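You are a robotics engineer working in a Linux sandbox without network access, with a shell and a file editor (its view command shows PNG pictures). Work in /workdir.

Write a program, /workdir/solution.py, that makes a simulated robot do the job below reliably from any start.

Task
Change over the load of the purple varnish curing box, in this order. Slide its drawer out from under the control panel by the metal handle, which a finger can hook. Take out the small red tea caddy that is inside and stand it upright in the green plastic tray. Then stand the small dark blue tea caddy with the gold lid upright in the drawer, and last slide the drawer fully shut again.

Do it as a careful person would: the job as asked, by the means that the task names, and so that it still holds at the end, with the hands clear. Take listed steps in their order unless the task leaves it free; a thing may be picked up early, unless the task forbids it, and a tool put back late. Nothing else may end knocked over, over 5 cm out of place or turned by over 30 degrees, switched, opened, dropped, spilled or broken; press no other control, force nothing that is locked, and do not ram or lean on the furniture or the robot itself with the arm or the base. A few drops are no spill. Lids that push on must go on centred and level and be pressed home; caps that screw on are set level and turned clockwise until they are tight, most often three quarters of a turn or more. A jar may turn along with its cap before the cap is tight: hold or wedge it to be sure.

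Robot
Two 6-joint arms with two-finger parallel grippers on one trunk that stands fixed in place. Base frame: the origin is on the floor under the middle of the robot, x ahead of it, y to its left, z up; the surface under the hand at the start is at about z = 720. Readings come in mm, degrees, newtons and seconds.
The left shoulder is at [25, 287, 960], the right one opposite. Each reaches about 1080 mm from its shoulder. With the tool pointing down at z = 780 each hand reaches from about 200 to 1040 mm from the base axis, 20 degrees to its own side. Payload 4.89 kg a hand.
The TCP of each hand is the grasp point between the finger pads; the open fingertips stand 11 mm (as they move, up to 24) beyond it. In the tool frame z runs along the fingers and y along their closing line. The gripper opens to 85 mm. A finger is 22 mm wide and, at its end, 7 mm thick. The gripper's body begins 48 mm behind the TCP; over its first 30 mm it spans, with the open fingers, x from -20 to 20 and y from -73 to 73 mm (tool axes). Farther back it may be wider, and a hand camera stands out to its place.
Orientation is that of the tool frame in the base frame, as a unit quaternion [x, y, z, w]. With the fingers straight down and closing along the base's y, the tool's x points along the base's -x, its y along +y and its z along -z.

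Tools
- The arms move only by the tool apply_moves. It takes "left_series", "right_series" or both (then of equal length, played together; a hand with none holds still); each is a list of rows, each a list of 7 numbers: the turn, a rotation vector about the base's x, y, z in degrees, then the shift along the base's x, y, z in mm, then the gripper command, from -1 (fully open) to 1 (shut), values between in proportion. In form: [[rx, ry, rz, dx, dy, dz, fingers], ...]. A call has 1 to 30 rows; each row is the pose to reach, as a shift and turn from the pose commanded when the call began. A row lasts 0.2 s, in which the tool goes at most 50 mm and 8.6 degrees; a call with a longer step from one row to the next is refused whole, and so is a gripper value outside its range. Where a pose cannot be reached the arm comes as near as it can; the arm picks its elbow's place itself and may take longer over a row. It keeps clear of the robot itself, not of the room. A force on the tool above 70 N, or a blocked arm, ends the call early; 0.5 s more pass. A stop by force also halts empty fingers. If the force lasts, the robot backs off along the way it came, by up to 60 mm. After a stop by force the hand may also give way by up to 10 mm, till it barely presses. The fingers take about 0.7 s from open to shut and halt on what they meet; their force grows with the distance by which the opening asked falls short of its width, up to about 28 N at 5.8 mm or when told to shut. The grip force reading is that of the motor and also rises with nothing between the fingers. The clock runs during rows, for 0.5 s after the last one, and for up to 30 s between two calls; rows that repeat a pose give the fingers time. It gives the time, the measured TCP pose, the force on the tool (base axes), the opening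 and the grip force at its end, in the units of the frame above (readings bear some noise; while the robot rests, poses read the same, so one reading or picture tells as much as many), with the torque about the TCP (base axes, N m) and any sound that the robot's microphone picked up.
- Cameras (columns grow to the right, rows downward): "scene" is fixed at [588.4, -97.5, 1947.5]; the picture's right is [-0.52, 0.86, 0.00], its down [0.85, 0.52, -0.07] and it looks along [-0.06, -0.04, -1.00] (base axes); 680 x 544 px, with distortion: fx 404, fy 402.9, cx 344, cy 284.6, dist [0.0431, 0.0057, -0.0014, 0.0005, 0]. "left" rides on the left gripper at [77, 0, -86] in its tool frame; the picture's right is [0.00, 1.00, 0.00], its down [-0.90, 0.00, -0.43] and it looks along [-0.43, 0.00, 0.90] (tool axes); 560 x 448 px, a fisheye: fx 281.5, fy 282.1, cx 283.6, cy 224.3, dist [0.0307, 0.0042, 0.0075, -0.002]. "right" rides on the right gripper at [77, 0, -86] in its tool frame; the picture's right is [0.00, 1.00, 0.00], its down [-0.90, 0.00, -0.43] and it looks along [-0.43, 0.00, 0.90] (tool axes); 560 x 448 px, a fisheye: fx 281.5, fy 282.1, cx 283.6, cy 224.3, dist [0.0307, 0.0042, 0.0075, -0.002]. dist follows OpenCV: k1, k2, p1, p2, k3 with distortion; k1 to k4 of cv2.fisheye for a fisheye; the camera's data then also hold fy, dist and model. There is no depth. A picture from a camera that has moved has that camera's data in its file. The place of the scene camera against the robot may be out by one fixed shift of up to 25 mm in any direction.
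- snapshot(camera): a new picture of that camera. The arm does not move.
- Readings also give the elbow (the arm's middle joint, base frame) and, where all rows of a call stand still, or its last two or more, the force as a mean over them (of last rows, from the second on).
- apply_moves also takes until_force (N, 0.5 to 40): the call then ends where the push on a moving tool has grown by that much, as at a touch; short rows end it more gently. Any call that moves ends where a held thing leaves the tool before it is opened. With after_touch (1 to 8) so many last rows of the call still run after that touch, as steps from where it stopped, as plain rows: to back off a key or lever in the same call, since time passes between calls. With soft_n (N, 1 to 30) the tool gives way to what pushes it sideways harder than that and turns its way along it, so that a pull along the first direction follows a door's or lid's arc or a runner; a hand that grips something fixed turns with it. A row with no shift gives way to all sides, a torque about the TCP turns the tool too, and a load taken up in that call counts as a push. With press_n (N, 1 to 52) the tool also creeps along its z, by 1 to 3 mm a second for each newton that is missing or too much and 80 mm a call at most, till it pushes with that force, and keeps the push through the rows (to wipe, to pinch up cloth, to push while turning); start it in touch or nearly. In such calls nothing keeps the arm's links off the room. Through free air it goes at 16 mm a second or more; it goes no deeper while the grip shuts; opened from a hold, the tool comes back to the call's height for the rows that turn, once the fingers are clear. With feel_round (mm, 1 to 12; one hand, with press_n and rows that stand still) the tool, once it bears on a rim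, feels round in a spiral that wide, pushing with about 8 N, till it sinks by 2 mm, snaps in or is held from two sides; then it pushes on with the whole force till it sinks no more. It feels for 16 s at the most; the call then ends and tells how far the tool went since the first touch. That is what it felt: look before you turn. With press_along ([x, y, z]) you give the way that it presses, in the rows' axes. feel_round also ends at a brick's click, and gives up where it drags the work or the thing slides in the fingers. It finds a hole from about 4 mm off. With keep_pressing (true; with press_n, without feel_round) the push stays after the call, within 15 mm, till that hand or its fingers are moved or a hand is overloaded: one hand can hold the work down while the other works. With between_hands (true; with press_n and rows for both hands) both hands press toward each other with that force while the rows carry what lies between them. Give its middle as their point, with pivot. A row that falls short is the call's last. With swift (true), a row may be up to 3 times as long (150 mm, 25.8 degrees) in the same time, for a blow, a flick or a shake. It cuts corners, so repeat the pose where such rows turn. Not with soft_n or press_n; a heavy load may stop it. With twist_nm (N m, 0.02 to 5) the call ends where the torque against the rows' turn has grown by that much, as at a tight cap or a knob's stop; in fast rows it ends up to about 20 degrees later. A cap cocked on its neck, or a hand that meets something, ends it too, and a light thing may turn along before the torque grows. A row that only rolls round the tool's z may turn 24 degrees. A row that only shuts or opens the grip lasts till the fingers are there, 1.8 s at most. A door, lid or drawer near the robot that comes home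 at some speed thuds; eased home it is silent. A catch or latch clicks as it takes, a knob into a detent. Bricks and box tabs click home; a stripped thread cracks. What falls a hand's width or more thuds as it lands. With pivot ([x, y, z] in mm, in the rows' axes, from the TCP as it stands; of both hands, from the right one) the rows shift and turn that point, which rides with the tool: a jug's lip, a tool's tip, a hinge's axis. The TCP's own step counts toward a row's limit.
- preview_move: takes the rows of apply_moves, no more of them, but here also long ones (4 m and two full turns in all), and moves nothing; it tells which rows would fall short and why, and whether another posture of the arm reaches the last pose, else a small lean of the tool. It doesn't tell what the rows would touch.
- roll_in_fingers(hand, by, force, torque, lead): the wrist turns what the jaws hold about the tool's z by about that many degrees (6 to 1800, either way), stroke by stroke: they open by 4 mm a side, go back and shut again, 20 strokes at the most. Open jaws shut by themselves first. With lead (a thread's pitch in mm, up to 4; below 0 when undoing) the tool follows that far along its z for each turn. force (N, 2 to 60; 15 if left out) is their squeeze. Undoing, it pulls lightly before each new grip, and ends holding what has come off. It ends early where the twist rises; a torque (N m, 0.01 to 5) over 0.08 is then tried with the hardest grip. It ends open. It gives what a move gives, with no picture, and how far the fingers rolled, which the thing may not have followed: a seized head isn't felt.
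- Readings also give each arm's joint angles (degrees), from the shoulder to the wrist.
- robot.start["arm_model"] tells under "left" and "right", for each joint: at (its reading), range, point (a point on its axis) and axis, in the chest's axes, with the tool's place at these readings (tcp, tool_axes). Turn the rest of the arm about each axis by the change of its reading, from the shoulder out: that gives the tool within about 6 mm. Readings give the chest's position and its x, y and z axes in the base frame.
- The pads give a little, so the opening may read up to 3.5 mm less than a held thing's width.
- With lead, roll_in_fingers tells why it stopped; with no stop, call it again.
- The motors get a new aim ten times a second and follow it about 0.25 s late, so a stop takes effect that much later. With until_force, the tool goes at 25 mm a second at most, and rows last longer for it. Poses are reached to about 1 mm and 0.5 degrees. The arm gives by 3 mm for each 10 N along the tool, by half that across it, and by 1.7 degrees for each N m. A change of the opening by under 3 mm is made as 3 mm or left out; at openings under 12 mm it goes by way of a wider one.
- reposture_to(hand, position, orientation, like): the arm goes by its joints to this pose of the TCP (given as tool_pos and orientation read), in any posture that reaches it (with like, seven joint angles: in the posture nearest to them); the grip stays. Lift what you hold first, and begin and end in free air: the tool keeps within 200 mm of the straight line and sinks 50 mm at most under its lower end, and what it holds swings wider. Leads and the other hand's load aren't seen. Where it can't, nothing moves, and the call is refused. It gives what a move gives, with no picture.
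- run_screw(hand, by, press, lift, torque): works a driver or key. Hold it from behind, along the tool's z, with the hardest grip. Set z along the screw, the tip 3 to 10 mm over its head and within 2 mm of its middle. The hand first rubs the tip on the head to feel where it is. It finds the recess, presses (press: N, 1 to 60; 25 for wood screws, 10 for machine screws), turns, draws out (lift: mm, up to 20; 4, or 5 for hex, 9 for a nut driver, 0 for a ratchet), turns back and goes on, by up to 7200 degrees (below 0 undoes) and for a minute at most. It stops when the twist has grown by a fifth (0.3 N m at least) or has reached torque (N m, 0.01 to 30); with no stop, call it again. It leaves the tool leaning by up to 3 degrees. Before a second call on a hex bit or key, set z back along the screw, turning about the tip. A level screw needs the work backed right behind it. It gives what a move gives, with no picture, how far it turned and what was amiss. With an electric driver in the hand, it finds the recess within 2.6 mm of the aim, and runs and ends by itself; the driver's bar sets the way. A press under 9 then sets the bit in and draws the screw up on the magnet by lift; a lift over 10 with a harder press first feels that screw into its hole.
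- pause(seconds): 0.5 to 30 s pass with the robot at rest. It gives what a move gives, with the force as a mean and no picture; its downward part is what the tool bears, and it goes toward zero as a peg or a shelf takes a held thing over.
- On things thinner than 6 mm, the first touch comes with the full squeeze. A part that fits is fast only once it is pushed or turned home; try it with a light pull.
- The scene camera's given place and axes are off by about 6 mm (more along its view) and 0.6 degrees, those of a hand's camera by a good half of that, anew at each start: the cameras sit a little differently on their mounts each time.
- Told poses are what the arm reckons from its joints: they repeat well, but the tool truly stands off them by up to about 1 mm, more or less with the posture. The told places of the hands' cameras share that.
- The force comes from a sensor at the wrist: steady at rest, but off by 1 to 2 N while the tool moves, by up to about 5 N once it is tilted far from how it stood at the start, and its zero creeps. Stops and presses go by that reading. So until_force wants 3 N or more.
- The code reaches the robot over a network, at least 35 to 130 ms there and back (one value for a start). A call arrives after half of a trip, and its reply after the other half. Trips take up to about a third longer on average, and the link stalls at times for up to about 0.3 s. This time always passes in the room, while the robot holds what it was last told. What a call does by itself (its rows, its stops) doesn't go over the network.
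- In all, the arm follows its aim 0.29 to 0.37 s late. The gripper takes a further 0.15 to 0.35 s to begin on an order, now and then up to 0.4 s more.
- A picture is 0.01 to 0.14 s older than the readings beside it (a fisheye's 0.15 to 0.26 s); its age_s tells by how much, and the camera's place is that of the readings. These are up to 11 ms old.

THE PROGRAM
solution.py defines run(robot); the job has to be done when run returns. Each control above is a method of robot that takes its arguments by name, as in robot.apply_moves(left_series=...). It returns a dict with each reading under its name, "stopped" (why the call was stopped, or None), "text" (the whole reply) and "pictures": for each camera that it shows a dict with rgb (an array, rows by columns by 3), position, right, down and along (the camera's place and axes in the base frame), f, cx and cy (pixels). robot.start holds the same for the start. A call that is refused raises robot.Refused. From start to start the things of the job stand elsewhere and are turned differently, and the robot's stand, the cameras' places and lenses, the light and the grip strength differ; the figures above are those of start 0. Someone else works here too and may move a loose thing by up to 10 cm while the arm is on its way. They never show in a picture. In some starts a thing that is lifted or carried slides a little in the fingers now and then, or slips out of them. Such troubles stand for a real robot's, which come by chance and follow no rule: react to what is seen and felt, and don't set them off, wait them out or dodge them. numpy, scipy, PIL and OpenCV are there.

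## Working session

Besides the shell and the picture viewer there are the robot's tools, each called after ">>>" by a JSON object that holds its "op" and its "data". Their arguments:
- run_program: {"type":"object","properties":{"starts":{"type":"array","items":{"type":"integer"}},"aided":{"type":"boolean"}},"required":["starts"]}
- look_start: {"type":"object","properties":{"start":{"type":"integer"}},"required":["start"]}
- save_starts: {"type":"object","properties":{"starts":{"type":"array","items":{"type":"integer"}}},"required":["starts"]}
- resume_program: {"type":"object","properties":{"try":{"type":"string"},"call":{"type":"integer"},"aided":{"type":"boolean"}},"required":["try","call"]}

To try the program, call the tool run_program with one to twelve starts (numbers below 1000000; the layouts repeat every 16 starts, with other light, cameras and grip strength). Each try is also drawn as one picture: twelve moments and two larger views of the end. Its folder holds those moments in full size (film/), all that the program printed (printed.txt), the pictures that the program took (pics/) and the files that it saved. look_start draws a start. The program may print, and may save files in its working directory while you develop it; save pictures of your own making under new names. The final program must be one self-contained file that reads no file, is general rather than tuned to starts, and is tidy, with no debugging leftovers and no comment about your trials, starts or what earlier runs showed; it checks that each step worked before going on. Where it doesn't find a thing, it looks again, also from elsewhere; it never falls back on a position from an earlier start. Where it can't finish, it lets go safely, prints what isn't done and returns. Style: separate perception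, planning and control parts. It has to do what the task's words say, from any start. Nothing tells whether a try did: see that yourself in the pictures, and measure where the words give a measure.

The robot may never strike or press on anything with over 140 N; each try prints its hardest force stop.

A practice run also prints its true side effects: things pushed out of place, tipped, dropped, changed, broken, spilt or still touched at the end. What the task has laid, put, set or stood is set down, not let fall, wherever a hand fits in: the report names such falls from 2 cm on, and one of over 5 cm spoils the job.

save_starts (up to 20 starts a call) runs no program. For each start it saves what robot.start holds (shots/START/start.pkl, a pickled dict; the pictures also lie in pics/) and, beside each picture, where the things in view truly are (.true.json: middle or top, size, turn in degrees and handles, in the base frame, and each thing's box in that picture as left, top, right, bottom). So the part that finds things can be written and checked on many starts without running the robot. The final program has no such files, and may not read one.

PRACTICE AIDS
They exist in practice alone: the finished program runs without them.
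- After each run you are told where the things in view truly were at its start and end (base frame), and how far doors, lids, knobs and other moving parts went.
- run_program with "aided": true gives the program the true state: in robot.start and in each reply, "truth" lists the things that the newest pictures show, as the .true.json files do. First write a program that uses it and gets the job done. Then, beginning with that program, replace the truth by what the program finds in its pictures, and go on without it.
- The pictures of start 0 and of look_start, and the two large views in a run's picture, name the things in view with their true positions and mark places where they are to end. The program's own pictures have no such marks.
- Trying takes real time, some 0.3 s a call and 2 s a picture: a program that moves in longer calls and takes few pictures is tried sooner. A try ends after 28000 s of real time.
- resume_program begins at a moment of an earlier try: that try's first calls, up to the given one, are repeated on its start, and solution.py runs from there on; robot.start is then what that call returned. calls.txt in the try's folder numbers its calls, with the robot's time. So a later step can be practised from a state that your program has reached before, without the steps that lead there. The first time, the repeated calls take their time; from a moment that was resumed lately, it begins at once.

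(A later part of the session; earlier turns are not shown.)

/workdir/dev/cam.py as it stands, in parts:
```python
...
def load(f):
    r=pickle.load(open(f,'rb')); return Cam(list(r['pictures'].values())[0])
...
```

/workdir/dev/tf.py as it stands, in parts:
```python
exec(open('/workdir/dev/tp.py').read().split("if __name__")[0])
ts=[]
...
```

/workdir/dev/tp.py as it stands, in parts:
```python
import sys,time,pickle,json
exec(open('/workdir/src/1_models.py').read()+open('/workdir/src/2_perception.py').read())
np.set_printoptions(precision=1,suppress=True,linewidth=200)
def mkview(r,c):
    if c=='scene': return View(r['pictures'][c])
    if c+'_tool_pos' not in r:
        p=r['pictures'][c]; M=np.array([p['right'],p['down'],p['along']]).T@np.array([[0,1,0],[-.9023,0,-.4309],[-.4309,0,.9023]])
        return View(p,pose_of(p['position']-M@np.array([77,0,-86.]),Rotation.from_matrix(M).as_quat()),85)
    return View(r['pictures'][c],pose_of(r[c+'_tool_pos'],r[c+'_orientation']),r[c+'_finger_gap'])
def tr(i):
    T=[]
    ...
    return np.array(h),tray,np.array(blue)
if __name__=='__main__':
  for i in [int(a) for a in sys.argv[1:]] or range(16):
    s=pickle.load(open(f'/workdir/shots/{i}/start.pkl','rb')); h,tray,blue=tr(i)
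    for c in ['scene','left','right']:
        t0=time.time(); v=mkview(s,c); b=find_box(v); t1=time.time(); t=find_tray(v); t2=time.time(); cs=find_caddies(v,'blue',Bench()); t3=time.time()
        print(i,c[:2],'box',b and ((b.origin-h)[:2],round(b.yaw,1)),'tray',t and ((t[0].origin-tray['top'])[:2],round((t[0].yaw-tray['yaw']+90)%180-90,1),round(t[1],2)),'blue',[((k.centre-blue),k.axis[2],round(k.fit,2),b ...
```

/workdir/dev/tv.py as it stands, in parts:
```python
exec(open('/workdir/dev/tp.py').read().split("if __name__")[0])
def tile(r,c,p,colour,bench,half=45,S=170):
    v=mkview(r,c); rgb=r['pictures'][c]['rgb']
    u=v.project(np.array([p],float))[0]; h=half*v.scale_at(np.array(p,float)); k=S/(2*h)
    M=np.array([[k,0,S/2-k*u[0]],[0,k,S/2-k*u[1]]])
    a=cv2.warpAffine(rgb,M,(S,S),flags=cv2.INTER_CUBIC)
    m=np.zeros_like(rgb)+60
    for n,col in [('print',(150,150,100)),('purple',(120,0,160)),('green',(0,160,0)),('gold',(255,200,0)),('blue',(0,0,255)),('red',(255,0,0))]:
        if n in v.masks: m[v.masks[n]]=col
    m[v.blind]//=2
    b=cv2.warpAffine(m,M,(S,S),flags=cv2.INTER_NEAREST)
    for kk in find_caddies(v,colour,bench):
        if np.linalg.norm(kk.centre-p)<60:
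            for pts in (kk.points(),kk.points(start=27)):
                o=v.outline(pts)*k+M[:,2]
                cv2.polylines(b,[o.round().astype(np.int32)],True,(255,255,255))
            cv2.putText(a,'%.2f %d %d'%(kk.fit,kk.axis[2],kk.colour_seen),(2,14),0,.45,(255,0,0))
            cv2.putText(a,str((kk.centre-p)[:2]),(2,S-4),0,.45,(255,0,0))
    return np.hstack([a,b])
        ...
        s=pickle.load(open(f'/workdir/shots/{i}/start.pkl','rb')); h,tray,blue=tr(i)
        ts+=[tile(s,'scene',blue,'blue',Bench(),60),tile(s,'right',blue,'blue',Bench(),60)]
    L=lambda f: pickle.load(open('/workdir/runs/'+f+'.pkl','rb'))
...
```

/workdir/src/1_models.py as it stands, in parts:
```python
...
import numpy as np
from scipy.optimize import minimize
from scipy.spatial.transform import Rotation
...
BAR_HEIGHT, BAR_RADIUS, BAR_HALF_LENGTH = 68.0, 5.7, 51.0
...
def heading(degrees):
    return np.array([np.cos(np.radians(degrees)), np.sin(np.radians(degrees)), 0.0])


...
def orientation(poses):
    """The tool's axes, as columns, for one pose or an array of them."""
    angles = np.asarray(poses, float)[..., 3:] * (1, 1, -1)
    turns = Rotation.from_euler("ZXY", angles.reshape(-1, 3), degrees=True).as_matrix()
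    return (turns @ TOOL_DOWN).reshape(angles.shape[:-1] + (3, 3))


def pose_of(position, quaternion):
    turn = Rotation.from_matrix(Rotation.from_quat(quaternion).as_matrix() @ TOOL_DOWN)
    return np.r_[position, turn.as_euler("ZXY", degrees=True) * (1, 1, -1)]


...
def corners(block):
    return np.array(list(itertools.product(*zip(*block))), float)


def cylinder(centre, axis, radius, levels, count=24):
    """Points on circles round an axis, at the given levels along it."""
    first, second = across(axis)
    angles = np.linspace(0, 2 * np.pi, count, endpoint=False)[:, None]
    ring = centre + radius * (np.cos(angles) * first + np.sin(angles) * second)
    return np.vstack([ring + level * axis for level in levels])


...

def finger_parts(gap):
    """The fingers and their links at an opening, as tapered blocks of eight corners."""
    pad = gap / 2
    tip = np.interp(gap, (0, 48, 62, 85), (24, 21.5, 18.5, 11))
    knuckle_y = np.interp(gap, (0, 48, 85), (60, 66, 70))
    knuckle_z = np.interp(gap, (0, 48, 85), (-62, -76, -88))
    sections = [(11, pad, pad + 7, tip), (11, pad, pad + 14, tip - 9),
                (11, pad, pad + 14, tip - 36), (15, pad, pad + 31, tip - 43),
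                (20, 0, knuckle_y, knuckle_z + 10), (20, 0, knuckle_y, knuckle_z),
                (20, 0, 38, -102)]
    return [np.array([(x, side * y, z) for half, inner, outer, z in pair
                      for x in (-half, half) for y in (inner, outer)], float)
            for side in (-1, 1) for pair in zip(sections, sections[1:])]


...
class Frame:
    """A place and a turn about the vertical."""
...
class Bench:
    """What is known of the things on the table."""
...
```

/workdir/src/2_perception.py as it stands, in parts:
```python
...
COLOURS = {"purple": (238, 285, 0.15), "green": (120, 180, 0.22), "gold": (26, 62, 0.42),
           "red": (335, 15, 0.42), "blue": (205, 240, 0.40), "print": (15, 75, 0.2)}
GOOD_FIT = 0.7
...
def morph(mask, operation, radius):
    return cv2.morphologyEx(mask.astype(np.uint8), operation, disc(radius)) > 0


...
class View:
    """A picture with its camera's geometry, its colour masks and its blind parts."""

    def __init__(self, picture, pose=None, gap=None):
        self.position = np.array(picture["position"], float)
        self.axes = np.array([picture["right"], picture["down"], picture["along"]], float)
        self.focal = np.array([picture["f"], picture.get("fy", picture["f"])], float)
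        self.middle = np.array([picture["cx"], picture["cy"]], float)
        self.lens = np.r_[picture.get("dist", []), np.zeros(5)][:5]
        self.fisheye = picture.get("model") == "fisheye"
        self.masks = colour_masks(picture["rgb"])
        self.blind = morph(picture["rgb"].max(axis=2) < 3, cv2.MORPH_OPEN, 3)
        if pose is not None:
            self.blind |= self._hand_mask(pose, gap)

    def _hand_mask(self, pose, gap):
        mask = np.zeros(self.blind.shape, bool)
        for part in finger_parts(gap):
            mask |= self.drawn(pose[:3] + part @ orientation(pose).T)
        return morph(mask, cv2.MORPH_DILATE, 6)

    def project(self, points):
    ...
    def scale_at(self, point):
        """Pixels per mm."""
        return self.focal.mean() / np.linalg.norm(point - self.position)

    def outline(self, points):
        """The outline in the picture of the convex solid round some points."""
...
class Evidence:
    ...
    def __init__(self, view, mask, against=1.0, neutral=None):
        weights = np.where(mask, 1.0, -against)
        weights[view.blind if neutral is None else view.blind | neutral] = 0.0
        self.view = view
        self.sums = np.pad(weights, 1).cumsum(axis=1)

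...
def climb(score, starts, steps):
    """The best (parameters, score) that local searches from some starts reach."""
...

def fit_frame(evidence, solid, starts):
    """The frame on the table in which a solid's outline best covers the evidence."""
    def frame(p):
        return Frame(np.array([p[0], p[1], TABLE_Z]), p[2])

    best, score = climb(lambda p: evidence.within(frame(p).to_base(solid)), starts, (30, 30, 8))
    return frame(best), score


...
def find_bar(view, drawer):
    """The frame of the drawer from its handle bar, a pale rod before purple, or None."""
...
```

View /workdir/start0/pics/000_scene.png

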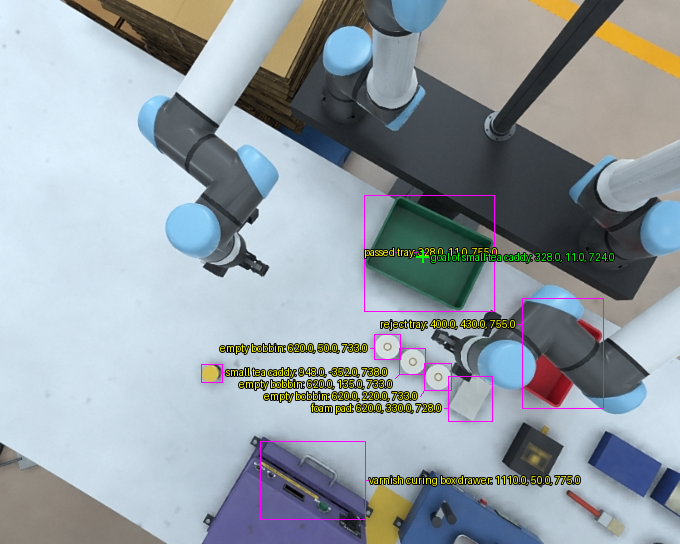

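View /workdir/dev/v.png

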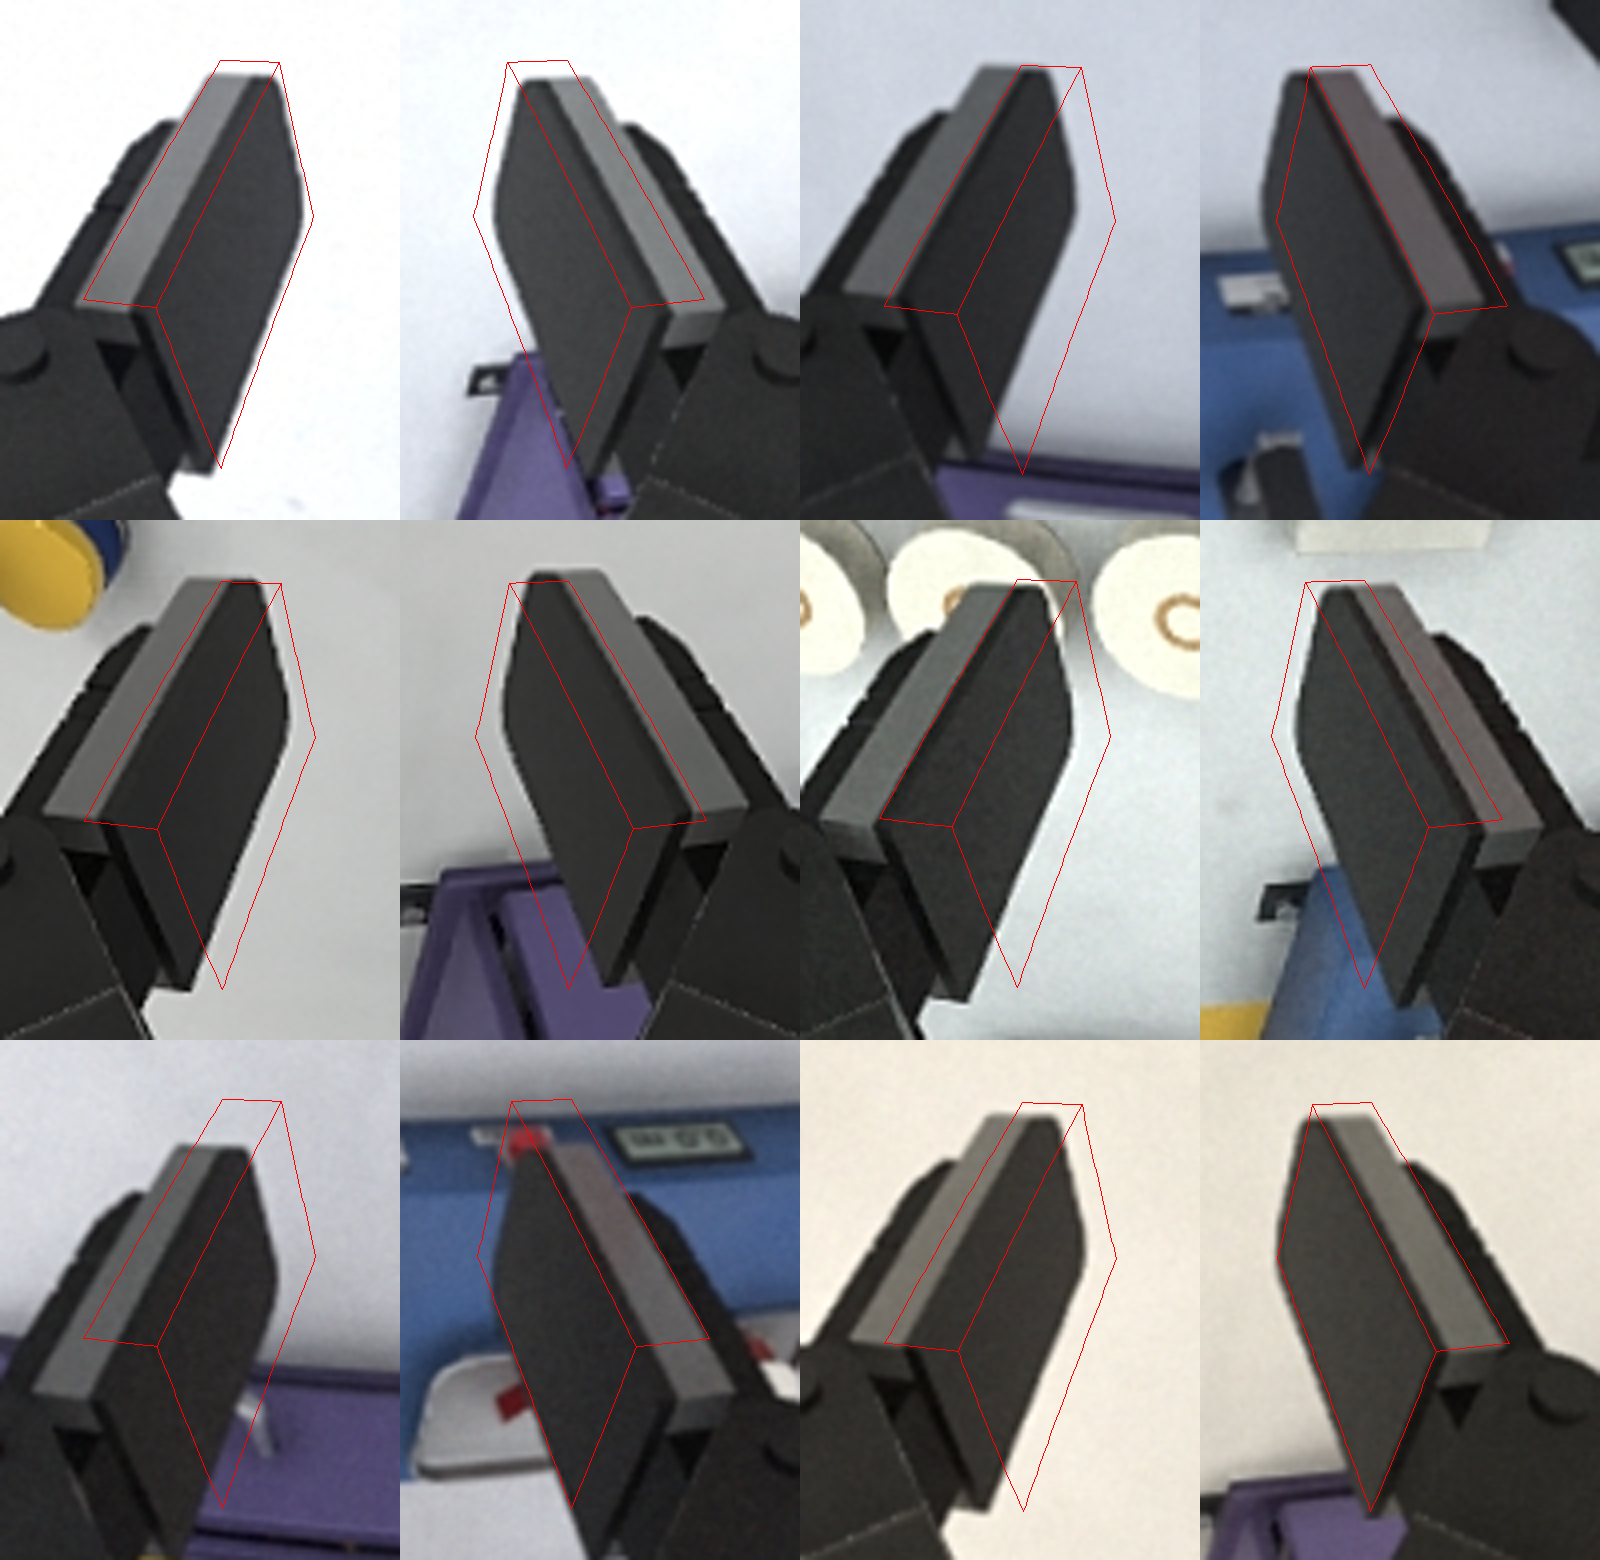

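```bash
cd /workdir && cat > dev/tc.py <<'EOF'
exec(open('/workdir/dev/tp.py').read().split("if __name__")[0])
from scipy.ndimage import map_coordinates
def edges(P=43.7,T=11,B=1.3,X=11):
    out=[]
    for s in (-1,1):
        out+=[((-9,s*P,T),(9,s*P,T),(0,-s,0)),((-X,s*P,T-2),(-X,s*P,T-32),(0,-s,0)),((X,s*(P+B),T-2),(X,s*(P+B),T-34),(0,s,0))]
    return out
def calib(v,rgb,pose,E):
    shade=cv2.GaussianBlur(np.log(rgb.max(axis=2).astype(np.float32)+10),(0,0),1.0)
    dark=np.vstack([np.linspace(a,b,12) for a,b,n in E]); n=np.vstack([np.tile(n,(12,1)) for a,b,n in E])*0.7
    R=orientation(pose)
    pts=pose[:3]+np.array([dark+n,dark-n])@R.T
    def score(sh):
        sh=np.atleast_2d(sh)
        px=v.project((pts[None]-(sh@R.T)[:,None,None]).reshape(-1,3))
        val=map_coordinates(shade,px.T[::-1],order=1,mode='nearest').reshape(len(sh),2,-1)
        return np.tanh((val[:,0]-val[:,1])/0.6).mean(axis=1)
    g=np.array(list(itertools.product(np.arange(-12,12.1,1.),repeat=3)))
    best=g[np.argmax(score(g))]
    b,sc=climb(lambda p:score(p)[0],[best],(1,1,1))
    return b,sc
if __name__=='__main__':
  res=[]
  for i in range(16):
    s=pickle.load(open(f'/workdir/shots/{i}/start.pkl','rb'))
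    for c in ['left','right']:
        t0=time.time(); v=mkview(s,c); pose=pose_of(s[c+'_tool_pos'],s[c+'_orientation'])
        b,sc=calib(v,s['pictures'][c]['rgb'],pose,edges()); res.append(b)
        print(i,c,b,round(sc,2),s[c+'_finger_gap'],round(time.time()-t0,2))
  res=np.array(res); print(res.mean(0),res.std(0))
  A=np.array([[0,1,0],[-.9023,0,-.4309],[-.4309,0,.9023]]); print((res@A.T).mean(0),(res@A.T).std(0))
EOF
python3 dev/tc.py
```

```text
0 left [-0.8  2.1  3.9] 0.81 85.1 0.44
0 right [-0.4 -0.5  0.8] 0.79 85.1 0.35
1 left [-2.  -1.8 -0.8] 0.8 85.3 0.26
1 right [-1.9  1.5 -6.2] 0.84 85.3 0.26
2 left [ 1.3  2.4 -4.7] 0.69 85.2 0.25
2 right [-3.7 -1.5  6. ] 0.8 85.2 0.26
3 left [-0.9  3.4 -0.6] 0.77 85.2 0.25
3 right [-1.2  3.9 -1.6] 0.82 85.2 0.24
4 left [ 0.6  1.1 -2.7] 0.8 85.0 0.25
4 right [-0.3 -2.2 -2.6] 0.81 85.0 0.42
5 left [ 0.8  0.5 -0.9] 0.72 85.2 0.25
5 right [ 1.   2.5 -1.3] 0.83 85.2 0.24
6 left [ 2.3 -0.3  4.9] 0.66 85.2 0.26
6 right [-4.7 -0.   2.4] 0.82 85.2 0.25
7 left [-4.2 -2.1 -0.8] 0.73 85.2 0.25
7 right [ 2.5  0.7 -0.8] 0.76 85.2 0.25
8 left [1.7 2.8 2.5] 0.78 85.0 0.25
8 right [-1.3 -1.1  1.6] 0.78 85.0 0.44
9 left [-4.6  0.9  4.8] 0.82 85.1 0.29
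9 right [-3.6 -0.3  4.6] 0.85 85.1 0.28
10 left [ 8.5  1.3 -7.6] 0.71 85.2 0.29
10 right [ 0.7  0.2 -5. ] 0.8 85.2 0.29
11 left [ 4.   1.7 -3.4] 0.8 85.2 0.29
11 right [ 3.2  2.  -0.8] 0.78 85.2 0.27
12 left [-0.4 -1.  -3.9] 0.78 85.1 0.41
12 right [ 0.7 -1.1  3.3] 0.8 85.1 0.26
13 left [0.  1.3 6.1] 0.74 85.0 0.25
13 right [ 3.3  3.1 -4.7] 0.81 85.0 0.26
14 left [ 2.   4.8 -6.6] 0.74 85.2 0.3
14 right [ 0.2 -1.7 -0.3] 0.8 85.2 0.3
15 left [ 4.1 -2.5 -4. ] 0.75 85.2 0.29
15 right [-0.7  2.1  0.4] 0.81 85.2 0.42
[ 0.2  0.7 -0.6] [2.8 1.9 3.7]
[ 0.7  0.1 -0.6] [1.9 2.2 4.1]
```

```bash
cd /workdir && python3 - <<'EOF'
import re
p='src/2_perception.py'; s=open(p).read()
s=s.replace('''    def __init__(self, picture, pose=None, gap=None):
        self.position = np.array(picture["position"], float)
''','''    def __init__(self, picture, pose=None, gap=None, offset=(0, 0, 0)):
        self.position = np.array(picture["position"], float)
''')
s=s.replace('''        if pose is not None:
            self.blind |= self._hand_mask(pose, gap)
''','''        if pose is not None:
            self.position += orientation(pose) @ offset
            self.blind |= self._hand_mask(pose, gap)
''')
s=s.replace('''def fit_frame(evidence''','''def camera_offset(picture, pose, gap):
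    """How far a hand camera sits from its given place, in the tool frame. It is found
    from the edges of the two dark finger pads, whose place is known."""
    view, axes = View(picture), orientation(pose)
    shade = cv2.GaussianBlur(np.log(picture["rgb"].max(axis=2) + 10.0), (0, 0), 1.0)
    y, z = gap / 2 + 1.2, fingertip_reach(gap)
    edges = [((-9, y, z), (9, y, z), -1), ((-11, y, z - 2), (-11, y, z - 32), -1),
             ((11, y + 1.3, z - 2), (11, y + 1.3, z - 34), 1)]
    pairs = np.concatenate([np.linspace(start, end, 12) + [[(0, 0.7 * k * lighter, 0)] for k in (1, -1)]
                            for start, end, lighter in edges], axis=1)
    pairs = np.concatenate([pairs, pairs * (1, -1, 1)], axis=1)

    def contrast(offsets):
        points = pose[:3] + (pairs - np.reshape(offsets, (-1, 1, 1, 3))) @ axes.T
        pixels = view.project(points.reshape(-1, 3))
        values = map_coordinates(shade, pixels.T[::-1], order=1, mode="nearest")
        light, dark = np.moveaxis(values.reshape(points.shape[:3]), 1, 0)
        return np.tanh((light - dark) / 0.6).mean(axis=1)

    grid = np.array(list(itertools.product(range(-12, 13), range(-8, 9), range(-16, 17))), float)
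    best, score = climb(lambda p: contrast(p)[0], [grid[np.argmax(contrast(grid))]], (1, 1, 1))
    return best if score > 0.4 else np.zeros(3)


def fit_frame(evidence''')
s=s.replace('"blue": (205, 240, 0.40)','"blue": (210, 240, 0.25)')
open(p,'w').write(s)
p='src/1_models.py'; s=open(p).read()
s=s.replace('''def finger_parts(gap):
    """The fingers and their links at an opening, as tapered blocks of eight corners."""
    pad = gap / 2
    tip = np.interp(gap, (0, 48, 62, 85), (24, 21.5, 18.5, 11))
''','''def fingertip_reach(gap):
    """How far the fingertips stand beyond the TCP."""
    return np.interp(gap, (0, 48, 62, 85), (24, 21.5, 18.5, 11))


def finger_parts(gap):
    """The fingers and their links at an opening, as tapered blocks of eight corners."""
    pad, tip = gap / 2, fingertip_reach(gap)
''')
s=s.replace("from scipy.optimize","from scipy.ndimage import map_coordinates\nfrom scipy.optimize")
open(p,'w').write(s)
p='dev/tp.py'; s=open(p).read()
s=s.replace("def mkview(r,c):","def mkview(r,c,off=(0,0,0)):").replace(".as_quat()),85)",".as_quat()),85,off)").replace("r[c+'_finger_gap'])\ndef tr","r[c+'_finger_gap'],off)\ndef calib(i,c):\n    s=pickle.load(open(f'/workdir/shots/{i}/start.pkl','rb'))\n    return np.zeros(3) if c=='scene' else camera_offset(s['pictures'][c],pose_of(s[c+'_tool_pos'],s[c+'_orientation']),s[c+'_finger_gap'])\ndef tr")
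s=s.replace("v=mkview(s,c); b=find_box","v=mkview(s,c,calib(i,c)); b=find_box")
open(p,'w').write(s)
p='dev/tv.py'; s=open(p).read()
s=s.replace("def tile(r,c,p,colour,bench,half=45,S=170):\n    v=mkview(r,c);","def tile(r,c,p,colour,bench,half=45,S=170,i=6):\n    v=mkview(r,c,calib(i,c));")
s=s.replace("Bench(),60),tile(s,'right',blue,'blue',Bench(),60)]","Bench(),60,i=i),tile(s,'right',blue,'blue',Bench(),60,i=i)]")
open(p,'w').write(s)
EOF
python3 dev/tv.py && python3 dev/tp.py | cut -c1-330
```

```text
0 sc box (array([-10.1,   4. ]), np.float64(0.4)) tray (array([-17.1,  10. ]), np.float64(-0.2), np.float64(1.0)) blue [(array([-8.1, 11.1,  0. ]), np.float64(1.0), np.float64(0.54), False)] 0.2 0.1 0.7
0 le box None tray (array([ 4.2, -6. ]), np.float64(0.3), np.float64(0.99)) blue [(array([-87.5, 991.1,   6. ]), np.float64(0.0), np.float64(0.34), True)] 0.7 0.1 0.4
0 ri box (array([-35.5, -11.7]), np.float64(0.3)) tray (array([ 2.3, -2.7]), np.float64(1.7), np.float64(0.95)) blue [(array([-0.8, -2.3,  0. ]), np.float64(1.0), np.float64(0.46), True)] 0.5 0.1 0.2
1 sc box (array([ 10.6, -11.5]), np.float64(0.3)) tray (array([   1.7, -137.8]), np.float64(-85.1), np.float64(0.48)) blue [(array([  9.8, -17. ,   0. ]), np.float64(1.0), np.float64(0.41), False)] 0.2 0.1 0.4
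1 le box None tray (array([1.4, 2.1]), np.float64(-0.6), np.float64(1.0)) blue [(array([ -68.7, 1203.9,    6. ]), np.float64(0.0), np.float64(0.64), True), (array([ -3.7, -16.6,   0. ]), np.float64(1.0), np.float64(0.57), True)] 0.7 0.1 0.6
1 ri box (array([ 76. , 190.4]), np.float64(-12.2)) tray (array([-3.7, -3. ]), np.float64(0.4), np.float64(0.98)) blue [(array([-1.1, -2.5,  0. ]), np.float64(1.0), np.float64(0.57), False)] 0.6 0.1 0.2
2 sc box (array([  5.7, -26.1]), np.float64(-0.3)) tray (array([ 1.6, -4.2]), np.float64(-0.8), np.float64(1.0)) blue [(array([ -3.3, -16.4,   0. ]), np.float64(1.0), np.float64(0.62), False)] 0.2 0.1 0.7
2 le box None tray (array([-1.5,  3.9]), np.float64(0.3), np.float64(0.99)) blue [] 0.5 0.2 0.3
2 ri box (array([-31.2, -58.3]), np.float64(16.9)) tray (array([-30.6, -48.9]), np.float64(-89.7), np.float64(0.95)) blue [(array([-1.6, -5.3,  0. ]), np.float64(1.0), np.float64(0.38), True)] 0.6 0.1 0.2
3 sc box (array([7.2, 7. ]), np.float64(-0.2)) tray (array([-1.2,  8.8]), np.float64(-0.3), np.float64(1.0)) blue [(array([6.1, 8.3, 0. ]), np.float64(1.0), np.float64(0.45), False)] 0.2 0.1 0.3
3 le box None tray (array([-2.4, -0. ]), np.float64(-0.4), np.float64(0.98)) blue [(array([-189.7, 1026.5,    6. ]), np.float64(0.0), np.float64(0.59), True), (array([ 95. , 950.6,   6. ]), np.float64(0.0), np.float64(0.43), True)] 0.5 0.1 0.8
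3 ri box None tray (array([ 5.6, -2.6]), np.float64(-0.4), np.float64(0.98)) blue [(array([ 1.9, -2.8,  0. ]), np.float64(1.0), np.float64(0.57), True)] 0.6 0.1 0.2
4 sc box (array([-2.3,  6.5]), np.float64(0.3)) tray (array([-8. ,  2.7]), np.float64(-0.2), np.float64(0.97)) blue [(array([-5.1,  1.2,  0. ]), np.float64(1.0), np.float64(0.58), False)] 0.2 0.1 0.5
4 le box None tray (array([2.6, 2.6]), np.float64(0.2), np.float64(0.99)) blue [(array([-2.6, -5.9,  0. ]), np.float64(1.0), np.float64(0.46), True)] 0.5 0.1 0.6
4 ri box (array([ -5.4, -12.1]), np.float64(1.1)) tray None blue [(array([-5.8, -1.8,  0. ]), np.float64(1.0), np.float64(0.86), False)] 0.6 0.0 0.2
5 sc box (array([35. , -3.2]), np.float64(-1.2)) tray (array([21.3,  0.6]), np.float64(-0.8), np.float64(1.0)) blue [(array([ 22.1, -11.6,   0. ]), np.float64(1.0), np.float64(0.62), False)] 0.2 0.1 0.3
5 le box None tray (array([ 3. , -3.6]), np.float64(0.3), np.float64(0.99)) blue [] 0.5 0.1 0.2
5 ri box (array([ -3.8, -13.4]), np.float64(1.9)) tray (array([-17.3, -51.5]), np.float64(88.8), np.float64(0.95)) blue [(array([-0.3, -4.1,  0. ]), np.float64(1.0), np.float64(0.52), True)] 0.6 0.1 0.2
6 sc box (array([16. , -4.9]), np.float64(-1.4)) tray (array([9.3, 0.4]), np.float64(-1.7), np.float64(1.0)) blue [(array([ 12.5, -11. ,   0. ]), np.float64(1.0), np.float64(0.56), False)] 0.2 0.1 0.4
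6 le box (array([-3.3,  8.3]), np.float64(-2.0)) tray (array([ 4.3, -1.4]), np.float64(-0.3), np.float64(0.97)) blue [] 0.5 0.1 0.4
6 ri box (array([-14.3, -14.8]), np.float64(4.1)) tray (array([-1. ,  2.7]), np.float64(1.6), np.float64(0.92)) blue [(array([ 0.8, -1.5,  0. ]), np.float64(1.0), np.float64(0.6), True)] 0.6 0.1 0.2
7 sc box (array([12.2, 15.3]), np.float64(-1.0)) tray (array([0.7, 8.2]), np.float64(-0.3), np.float64(1.0)) blue [(array([2.3, 5.7, 0. ]), np.float64(1.0), np.float64(0.75), False), (array([-177.6, 1225. ,    6. ]), np.float64(0.0), np.float64(0.73), True)] 0.2 0.1 0.5
7 le box None tray (array([-4.1, -6.9]), np.float64(-0.3), np.float64(0.96)) blue [] 0.5 0.1 0.2
7 ri box (array([17.4, -7.8]), np.float64(0.1)) tray (array([-3.4, -4. ]), np.float64(1.6), np.float64(0.94)) blue [(array([-2.6, -0.3,  0. ]), np.float64(1.0), np.float64(0.58), False)] 0.6 0.2 0.2
8 sc box (array([25.1, -6.9]), np.float64(0.4)) tray (array([14. , -0.6]), np.float64(-1.7), np.float64(1.0)) blue [(array([16.8, -5.1,  0. ]), np.float64(1.0), np.float64(0.48), False), (array([-471.6,   78.1,    6. ]), np.float64(0.0), np.float64(0.41), True)] 0.2 0.1 0.6
8 le box None tray (array([4.4, 2.1]), np.float64(0.3), np.float64(0.98)) blue [(array([ -72.1, 1117.5,    6. ]), np.float64(0.0), np.float64(0.55), True)] 0.6 0.1 0.4
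8 ri box (array([-19.8, -31.9]), np.float64(12.1)) tray None blue [(array([-1.2,  1. ,  0. ]), np.float64(1.0), np.float64(0.66), False)] 0.5 0.0 0.4
9 sc box (array([-4.8,  6.1]), np.float64(0.9)) tray (array([-16. ,  -2.5]), np.float64(0.9), np.float64(1.0)) blue [(array([-4.6, -5.6,  0. ]), np.float64(1.0), np.float64(0.58), False)] 0.2 0.1 0.7
9 le box None tray (array([ 3. , -4.1]), np.float64(0.3), np.float64(0.97)) blue [(array([ 0.6, -2.1,  0. ]), np.float64(1.0), np.float64(0.33), True)] 0.6 0.1 0.3
9 ri box None tray (array([3.5, 0.4]), np.float64(-2.0), np.float64(0.98)) blue [(array([-4.5,  2. ,  0. ]), np.float64(1.0), np.float64(0.46), True)] 0.5 0.1 0.2
10 sc box (array([-8.9,  0.4]), np.float64(-0.2)) tray (array([-18.2,  -7.5]), np.float64(0.8), np.float64(1.0)) blue [(array([-11.3, -11.5,   0. ]), np.float64(1.0), np.float64(0.56), False)] 0.2 0.1 0.4
10 le box (array([0.8, 3. ]), np.float64(-0.1)) tray (array([ 0.1, -9.6]), np.float64(0.9), np.float64(0.99)) blue [] 0.5 0.1 0.2
10 ri box (array([-27.7, -37.3]), np.float64(14.2)) tray (array([-0.8,  2.4]), np.float64(0.7), np.float64(0.99)) blue [(array([-2.2, -0.1,  0. ]), np.float64(1.0), np.float64(0.53), False)] 0.6 0.1 0.2
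11 sc box (array([-22.9,  -4.6]), np.float64(0.7)) tray (array([-24.5,  -9.7]), np.float64(0.8), np.float64(0.98)) blue [] 0.2 0.1 0.6
11 le box None tray (array([-5.3,  2.7]), np.float64(-0.1), np.float64(1.0)) blue [(array([-246.5, 1210.9,    6. ]), np.float64(0.0), np.float64(0.63), True)] 0.5 0.1 0.6
11 ri box (array([ 1.1, -4.3]), np.float64(1.6)) tray (array([-36.1, -47.9]), np.float64(-88.1), np.float64(0.95)) blue [] 0.6 0.1 0.0
12 sc box (array([13.5,  0.7]), np.float64(0.9)) tray (array([4.4, 1.8]), np.float64(0.8), np.float64(0.99)) blue [(array([26.5, -5.1,  0. ]), np.float64(1.0), np.float64(0.65), False), (array([-447. , 1818.9,    6. ]), np.float64(0.0), np.float64(0.59), False), (array([-445.7, 1702.2,    6. ]), np.float64(0.0), np.float64(0.31)
12 le box None tray (array([ 5.1, -1.3]), np.float64(2.2), np.float64(0.98)) blue [(array([  5.8, -24.8,   0. ]), np.float64(1.0), np.float64(0.36), True)] 0.5 0.1 0.4
12 ri box None tray (array([-0.7, -2.5]), np.float64(0.2), np.float64(0.71)) blue [] 0.4 0.1 0.0
13 sc box (array([-18.3,   7.2]), np.float64(0.9)) tray (array([-22.8,   9.3]), np.float64(0.1), np.float64(1.0)) blue [(array([-18.,   6.,   0.]), np.float64(1.0), np.float64(0.42), False)] 0.2 0.1 0.6
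13 le box (array([-7.8, 10.7]), np.float64(-3.3)) tray (array([-1., -5.]), np.float64(-0.2), np.float64(0.97)) blue [] 0.4 0.1 0.2
13 ri box (array([-13.6, -18.9]), np.float64(3.3)) tray (array([ 1.3, -1.9]), np.float64(0.3), np.float64(0.95)) blue [(array([-3.2, -2.1,  0. ]), np.float64(1.0), np.float64(0.54), False)] 0.6 0.1 0.1
14 sc box (array([13.2, 15. ]), np.float64(-0.8)) tray (array([ 4.8, 17. ]), np.float64(-0.2), np.float64(1.0)) blue [(array([16.1, 12.1,  0. ]), np.float64(1.0), np.float64(0.47), False)] 0.2 0.1 0.7
14 le box None tray (array([ 0.6, -0.5]), np.float64(0.9), np.float64(0.99)) blue [(array([-473.3, 1225.4,    6. ]), np.float64(0.0), np.float64(0.58), True)] 0.5 0.1 0.3
14 ri box (array([-13.5, -17.2]), np.float64(3.9)) tray (array([ 1.2, -3.3]), np.float64(-1.4), np.float64(0.95)) blue [] 0.5 0.1 0.2
15 sc box (array([-4.9, -6.5]), np.float64(-0.2)) tray (array([-10.6,   2.1]), np.float64(-1.3), np.float64(1.0)) blue [(array([-8.9, -1. ,  0. ]), np.float64(1.0), np.float64(0.31), False)] 0.2 0.1 0.5
15 le box None tray (array([ 1.7, -0.3]), np.float64(0.3), np.float64(0.99)) blue [(array([ -1.7, -20.4,   0. ]), np.float64(1.0), np.float64(0.38), True), (array([217.4, 970.5,   6. ]), np.float64(0.0), np.float64(0.36), True)] 0.5 0.1 0.7
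15 ri box (array([  4., -10.]), np.float64(1.8)) tray (array([-0.2, -2.7]), np.float64(1.0), np.float64(0.96)) blue [(array([ 0.4, -0.8,  0. ]), np.float64(1.0), np.float64(0.75), False)] 0.6 0.1 0.2
```

View /workdir/dev/v.png

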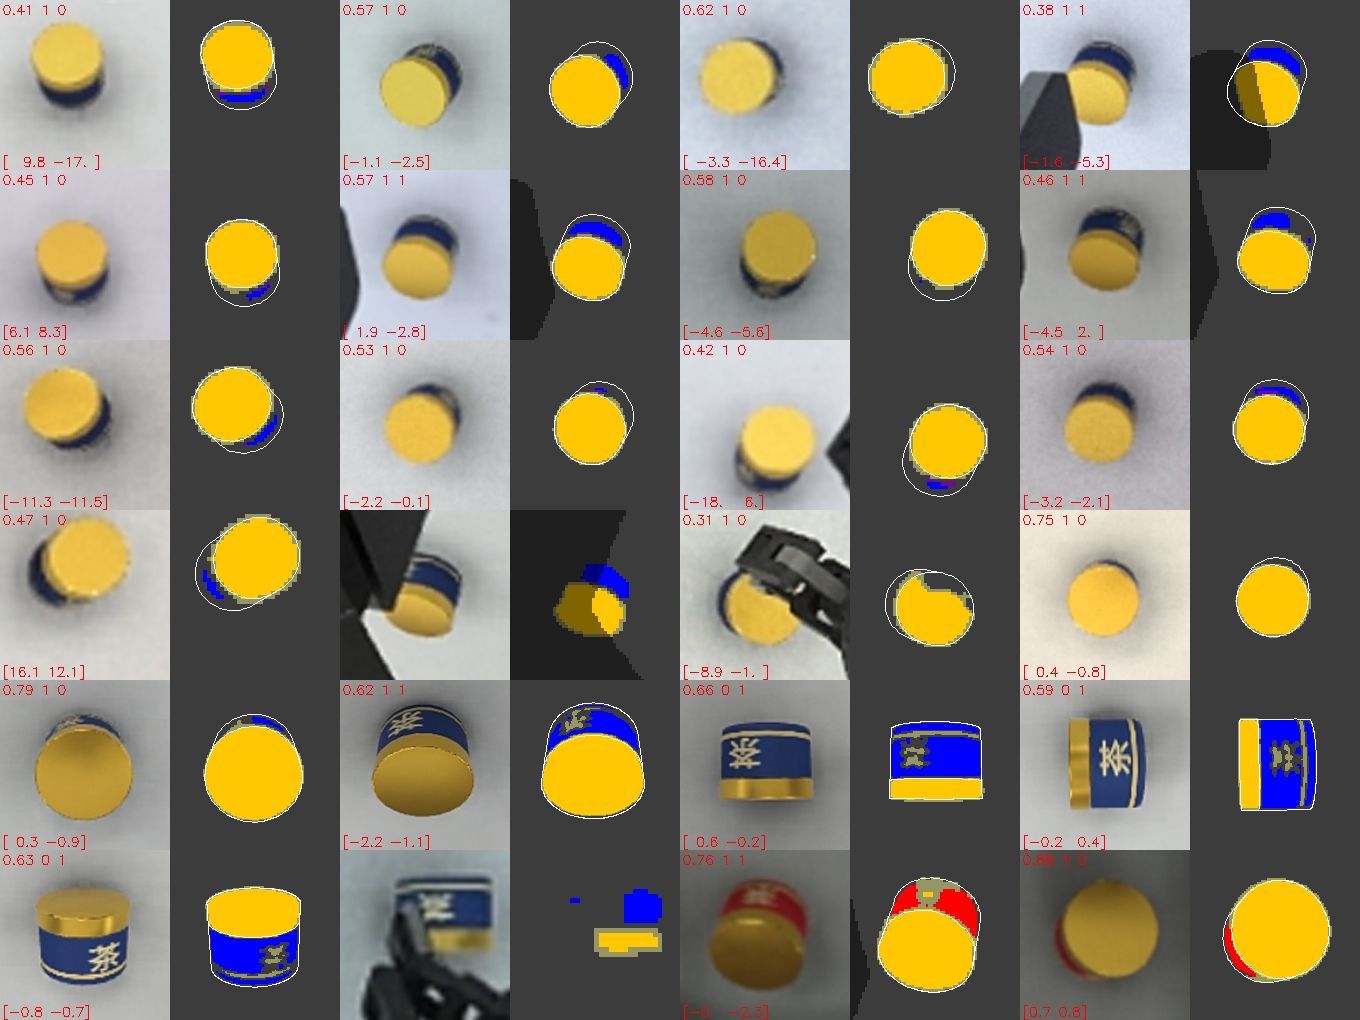

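```bash
cd /workdir && cat dev/e1.py && cat > dev/tb.py <<'EOF'
exec(open('/workdir/dev/tp.py').read().split("if __name__")[0])
L=lambda f: pickle.load(open('/workdir/runs/'+f+'.pkl','rb'))
off=calib(6,'left'); ts=[]
for f in ['002_start6/a_left','002_start6/b_left','002_start6/c_left','003_start6/h_left']:
    r=L(f); v=mkview(r,'left',off); t0=time.time()
    b=find_bar(v,Frame(np.array([955.,40,720]),1.5))
    print(f,b,time.time()-t0)
    a=r['pictures']['left']['rgb'].copy(); m=a//3; m[morph(v.masks['purple'],cv2.MORPH_OPEN,1)]=(150,0,200); m[v.blind]//=2
    if b:
        o=v.outline(cylinder(b.origin+(0,0,68),heading(b.yaw+90),BAR_RADIUS,(-51,51)))
        for im in (a,m): cv2.polylines(im,[o.round().astype(np.int32)],True,(255,255,0))
    ts.append(np.vstack([a,m]))
cv2.imwrite('dev/v.png',np.hstack(ts)[:,:,::-1])
EOF
python3 dev/tb.py
```

```text
def run(robot):
    print(robot.start['truth'])
    L=Arm(robot,'left'); Rr=Arm(robot,'right')
    h=np.array(truth(robot.start,'varnish curing box drawer')[0]['handles'][0])
    r=L.go(h+[-230,0,170],ori(20))
    print(r['text']); print({k:v for k,v in r.items() if k not in('pictures','text')})
    r=snap(robot,'left','a'); print(r['text'])
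    L.go(h+[-130,0,100],ori(20)); snap(robot,'left','b')
    L.go(h+[-60,0,60],ori(35)); snap(robot,'left','c'); snap(robot,'scene','c')
    Rr.go(h+[-80,-330,60],ori(45,70)); snap(robot,'right','d')
    Rr.go(h+[-20,-270,40],ori(50,80)); snap(robot,'right','e')
    r=robot.preview_move(left_series=[[0,0,0,100,0,-60,-1]]); print(r)
002_start6/a_left Frame(origin=array([935.9,  47.6, 720. ]), yaw=1.5) 0.02421116828918457
002_start6/b_left Frame(origin=array([935.9,  47.9, 720. ]), yaw=1.5) 0.028221845626831055
002_start6/c_left Frame(origin=array([934.1,  48.4, 720. ]), yaw=1.5) 0.04075956344604492
003_start6/h_left Frame(origin=array([937.4,  53.4, 720. ]), yaw=1.5) 0.060515403747558594
```

View /workdir/dev/v.png

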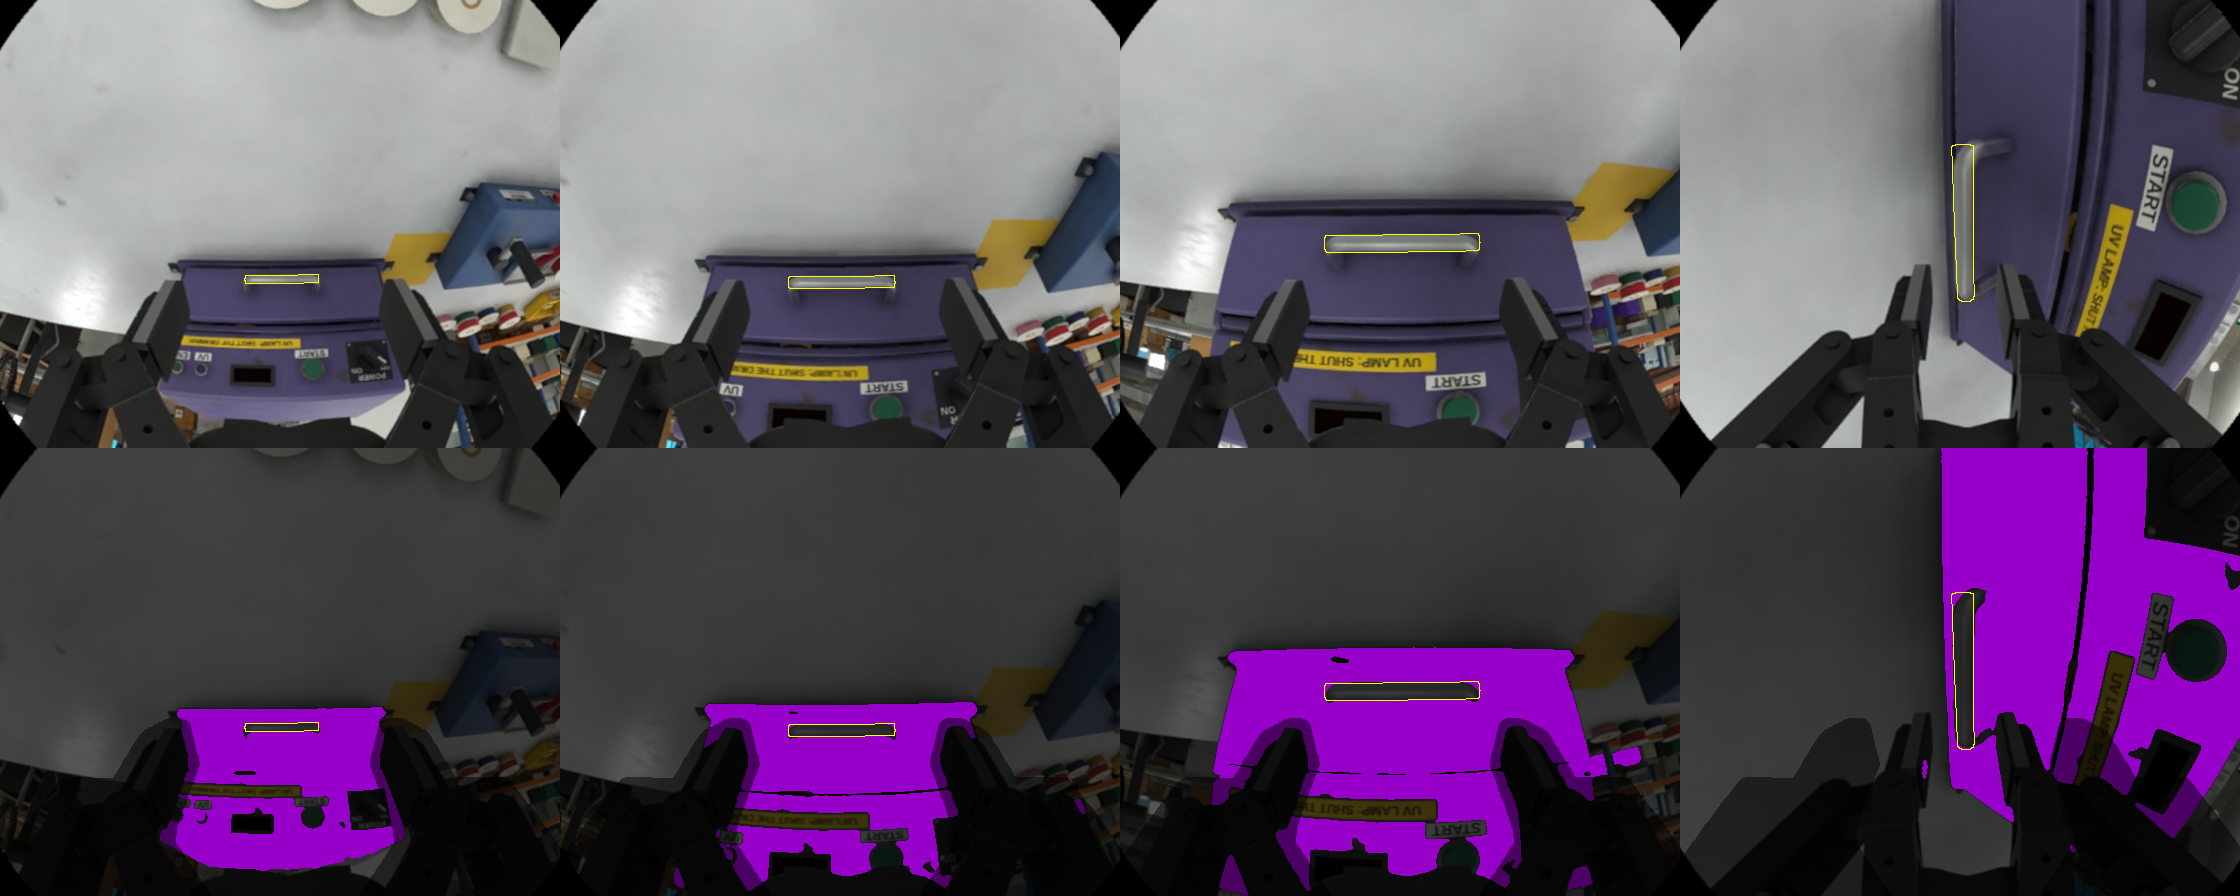

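```bash
cd /workdir && cat > dev/tb2.py <<'EOF'
exec(open('/workdir/dev/tp.py').read().split("if __name__")[0])
L=lambda f: pickle.load(open('/workdir/runs/'+f+'.pkl','rb'))
ts=[]
for f in ['002_start6/a_left','002_start6/c_left','003_start6/h_left','003_start6/i_left','002_start6/d_right','002_start6/e_right','003_start6/l_left','003_start6/m_left','003_start6/l_right']:
    c=f.split('_')[-1]; r=L(f); v=mkview(r,c,calib(6,c)); H=np.array([939.,50,788])
    if f[11] in 'lm': H[0]-=200
    u=v.project(H[None])[0]; S=520; k=S/(150*v.scale_at(H))
    M=np.array([[k,0,S/2-k*u[0]],[0,k,S/2-k*u[1]]])
    a=cv2.warpAffine(r['pictures'][c]['rgb'],M,(S,S),flags=cv2.INTER_CUBIC)
    a=np.clip(a*1.6,0,255).astype(np.uint8)
    o=v.outline(cylinder(H,heading(90),BAR_RADIUS,(-51,51)))*k+M[:,2]
    cv2.polylines(a,[o.round().astype(np.int32)],True,(255,255,0))
    o=v.outline(H-(0,0,68)+corners(((36,-158,17),(36,158,113))))*k+M[:,2]
    cv2.polylines(a,[o.round().astype(np.int32)],True,(255,0,0))
    ts.append(a)
cv2.imwrite('dev/v.png',np.vstack([np.hstack(ts[i:i+3]) for i in (0,3,6)])[:,:,::-1])
EOF
python3 dev/tb2.py
```

```text
(no output)
```

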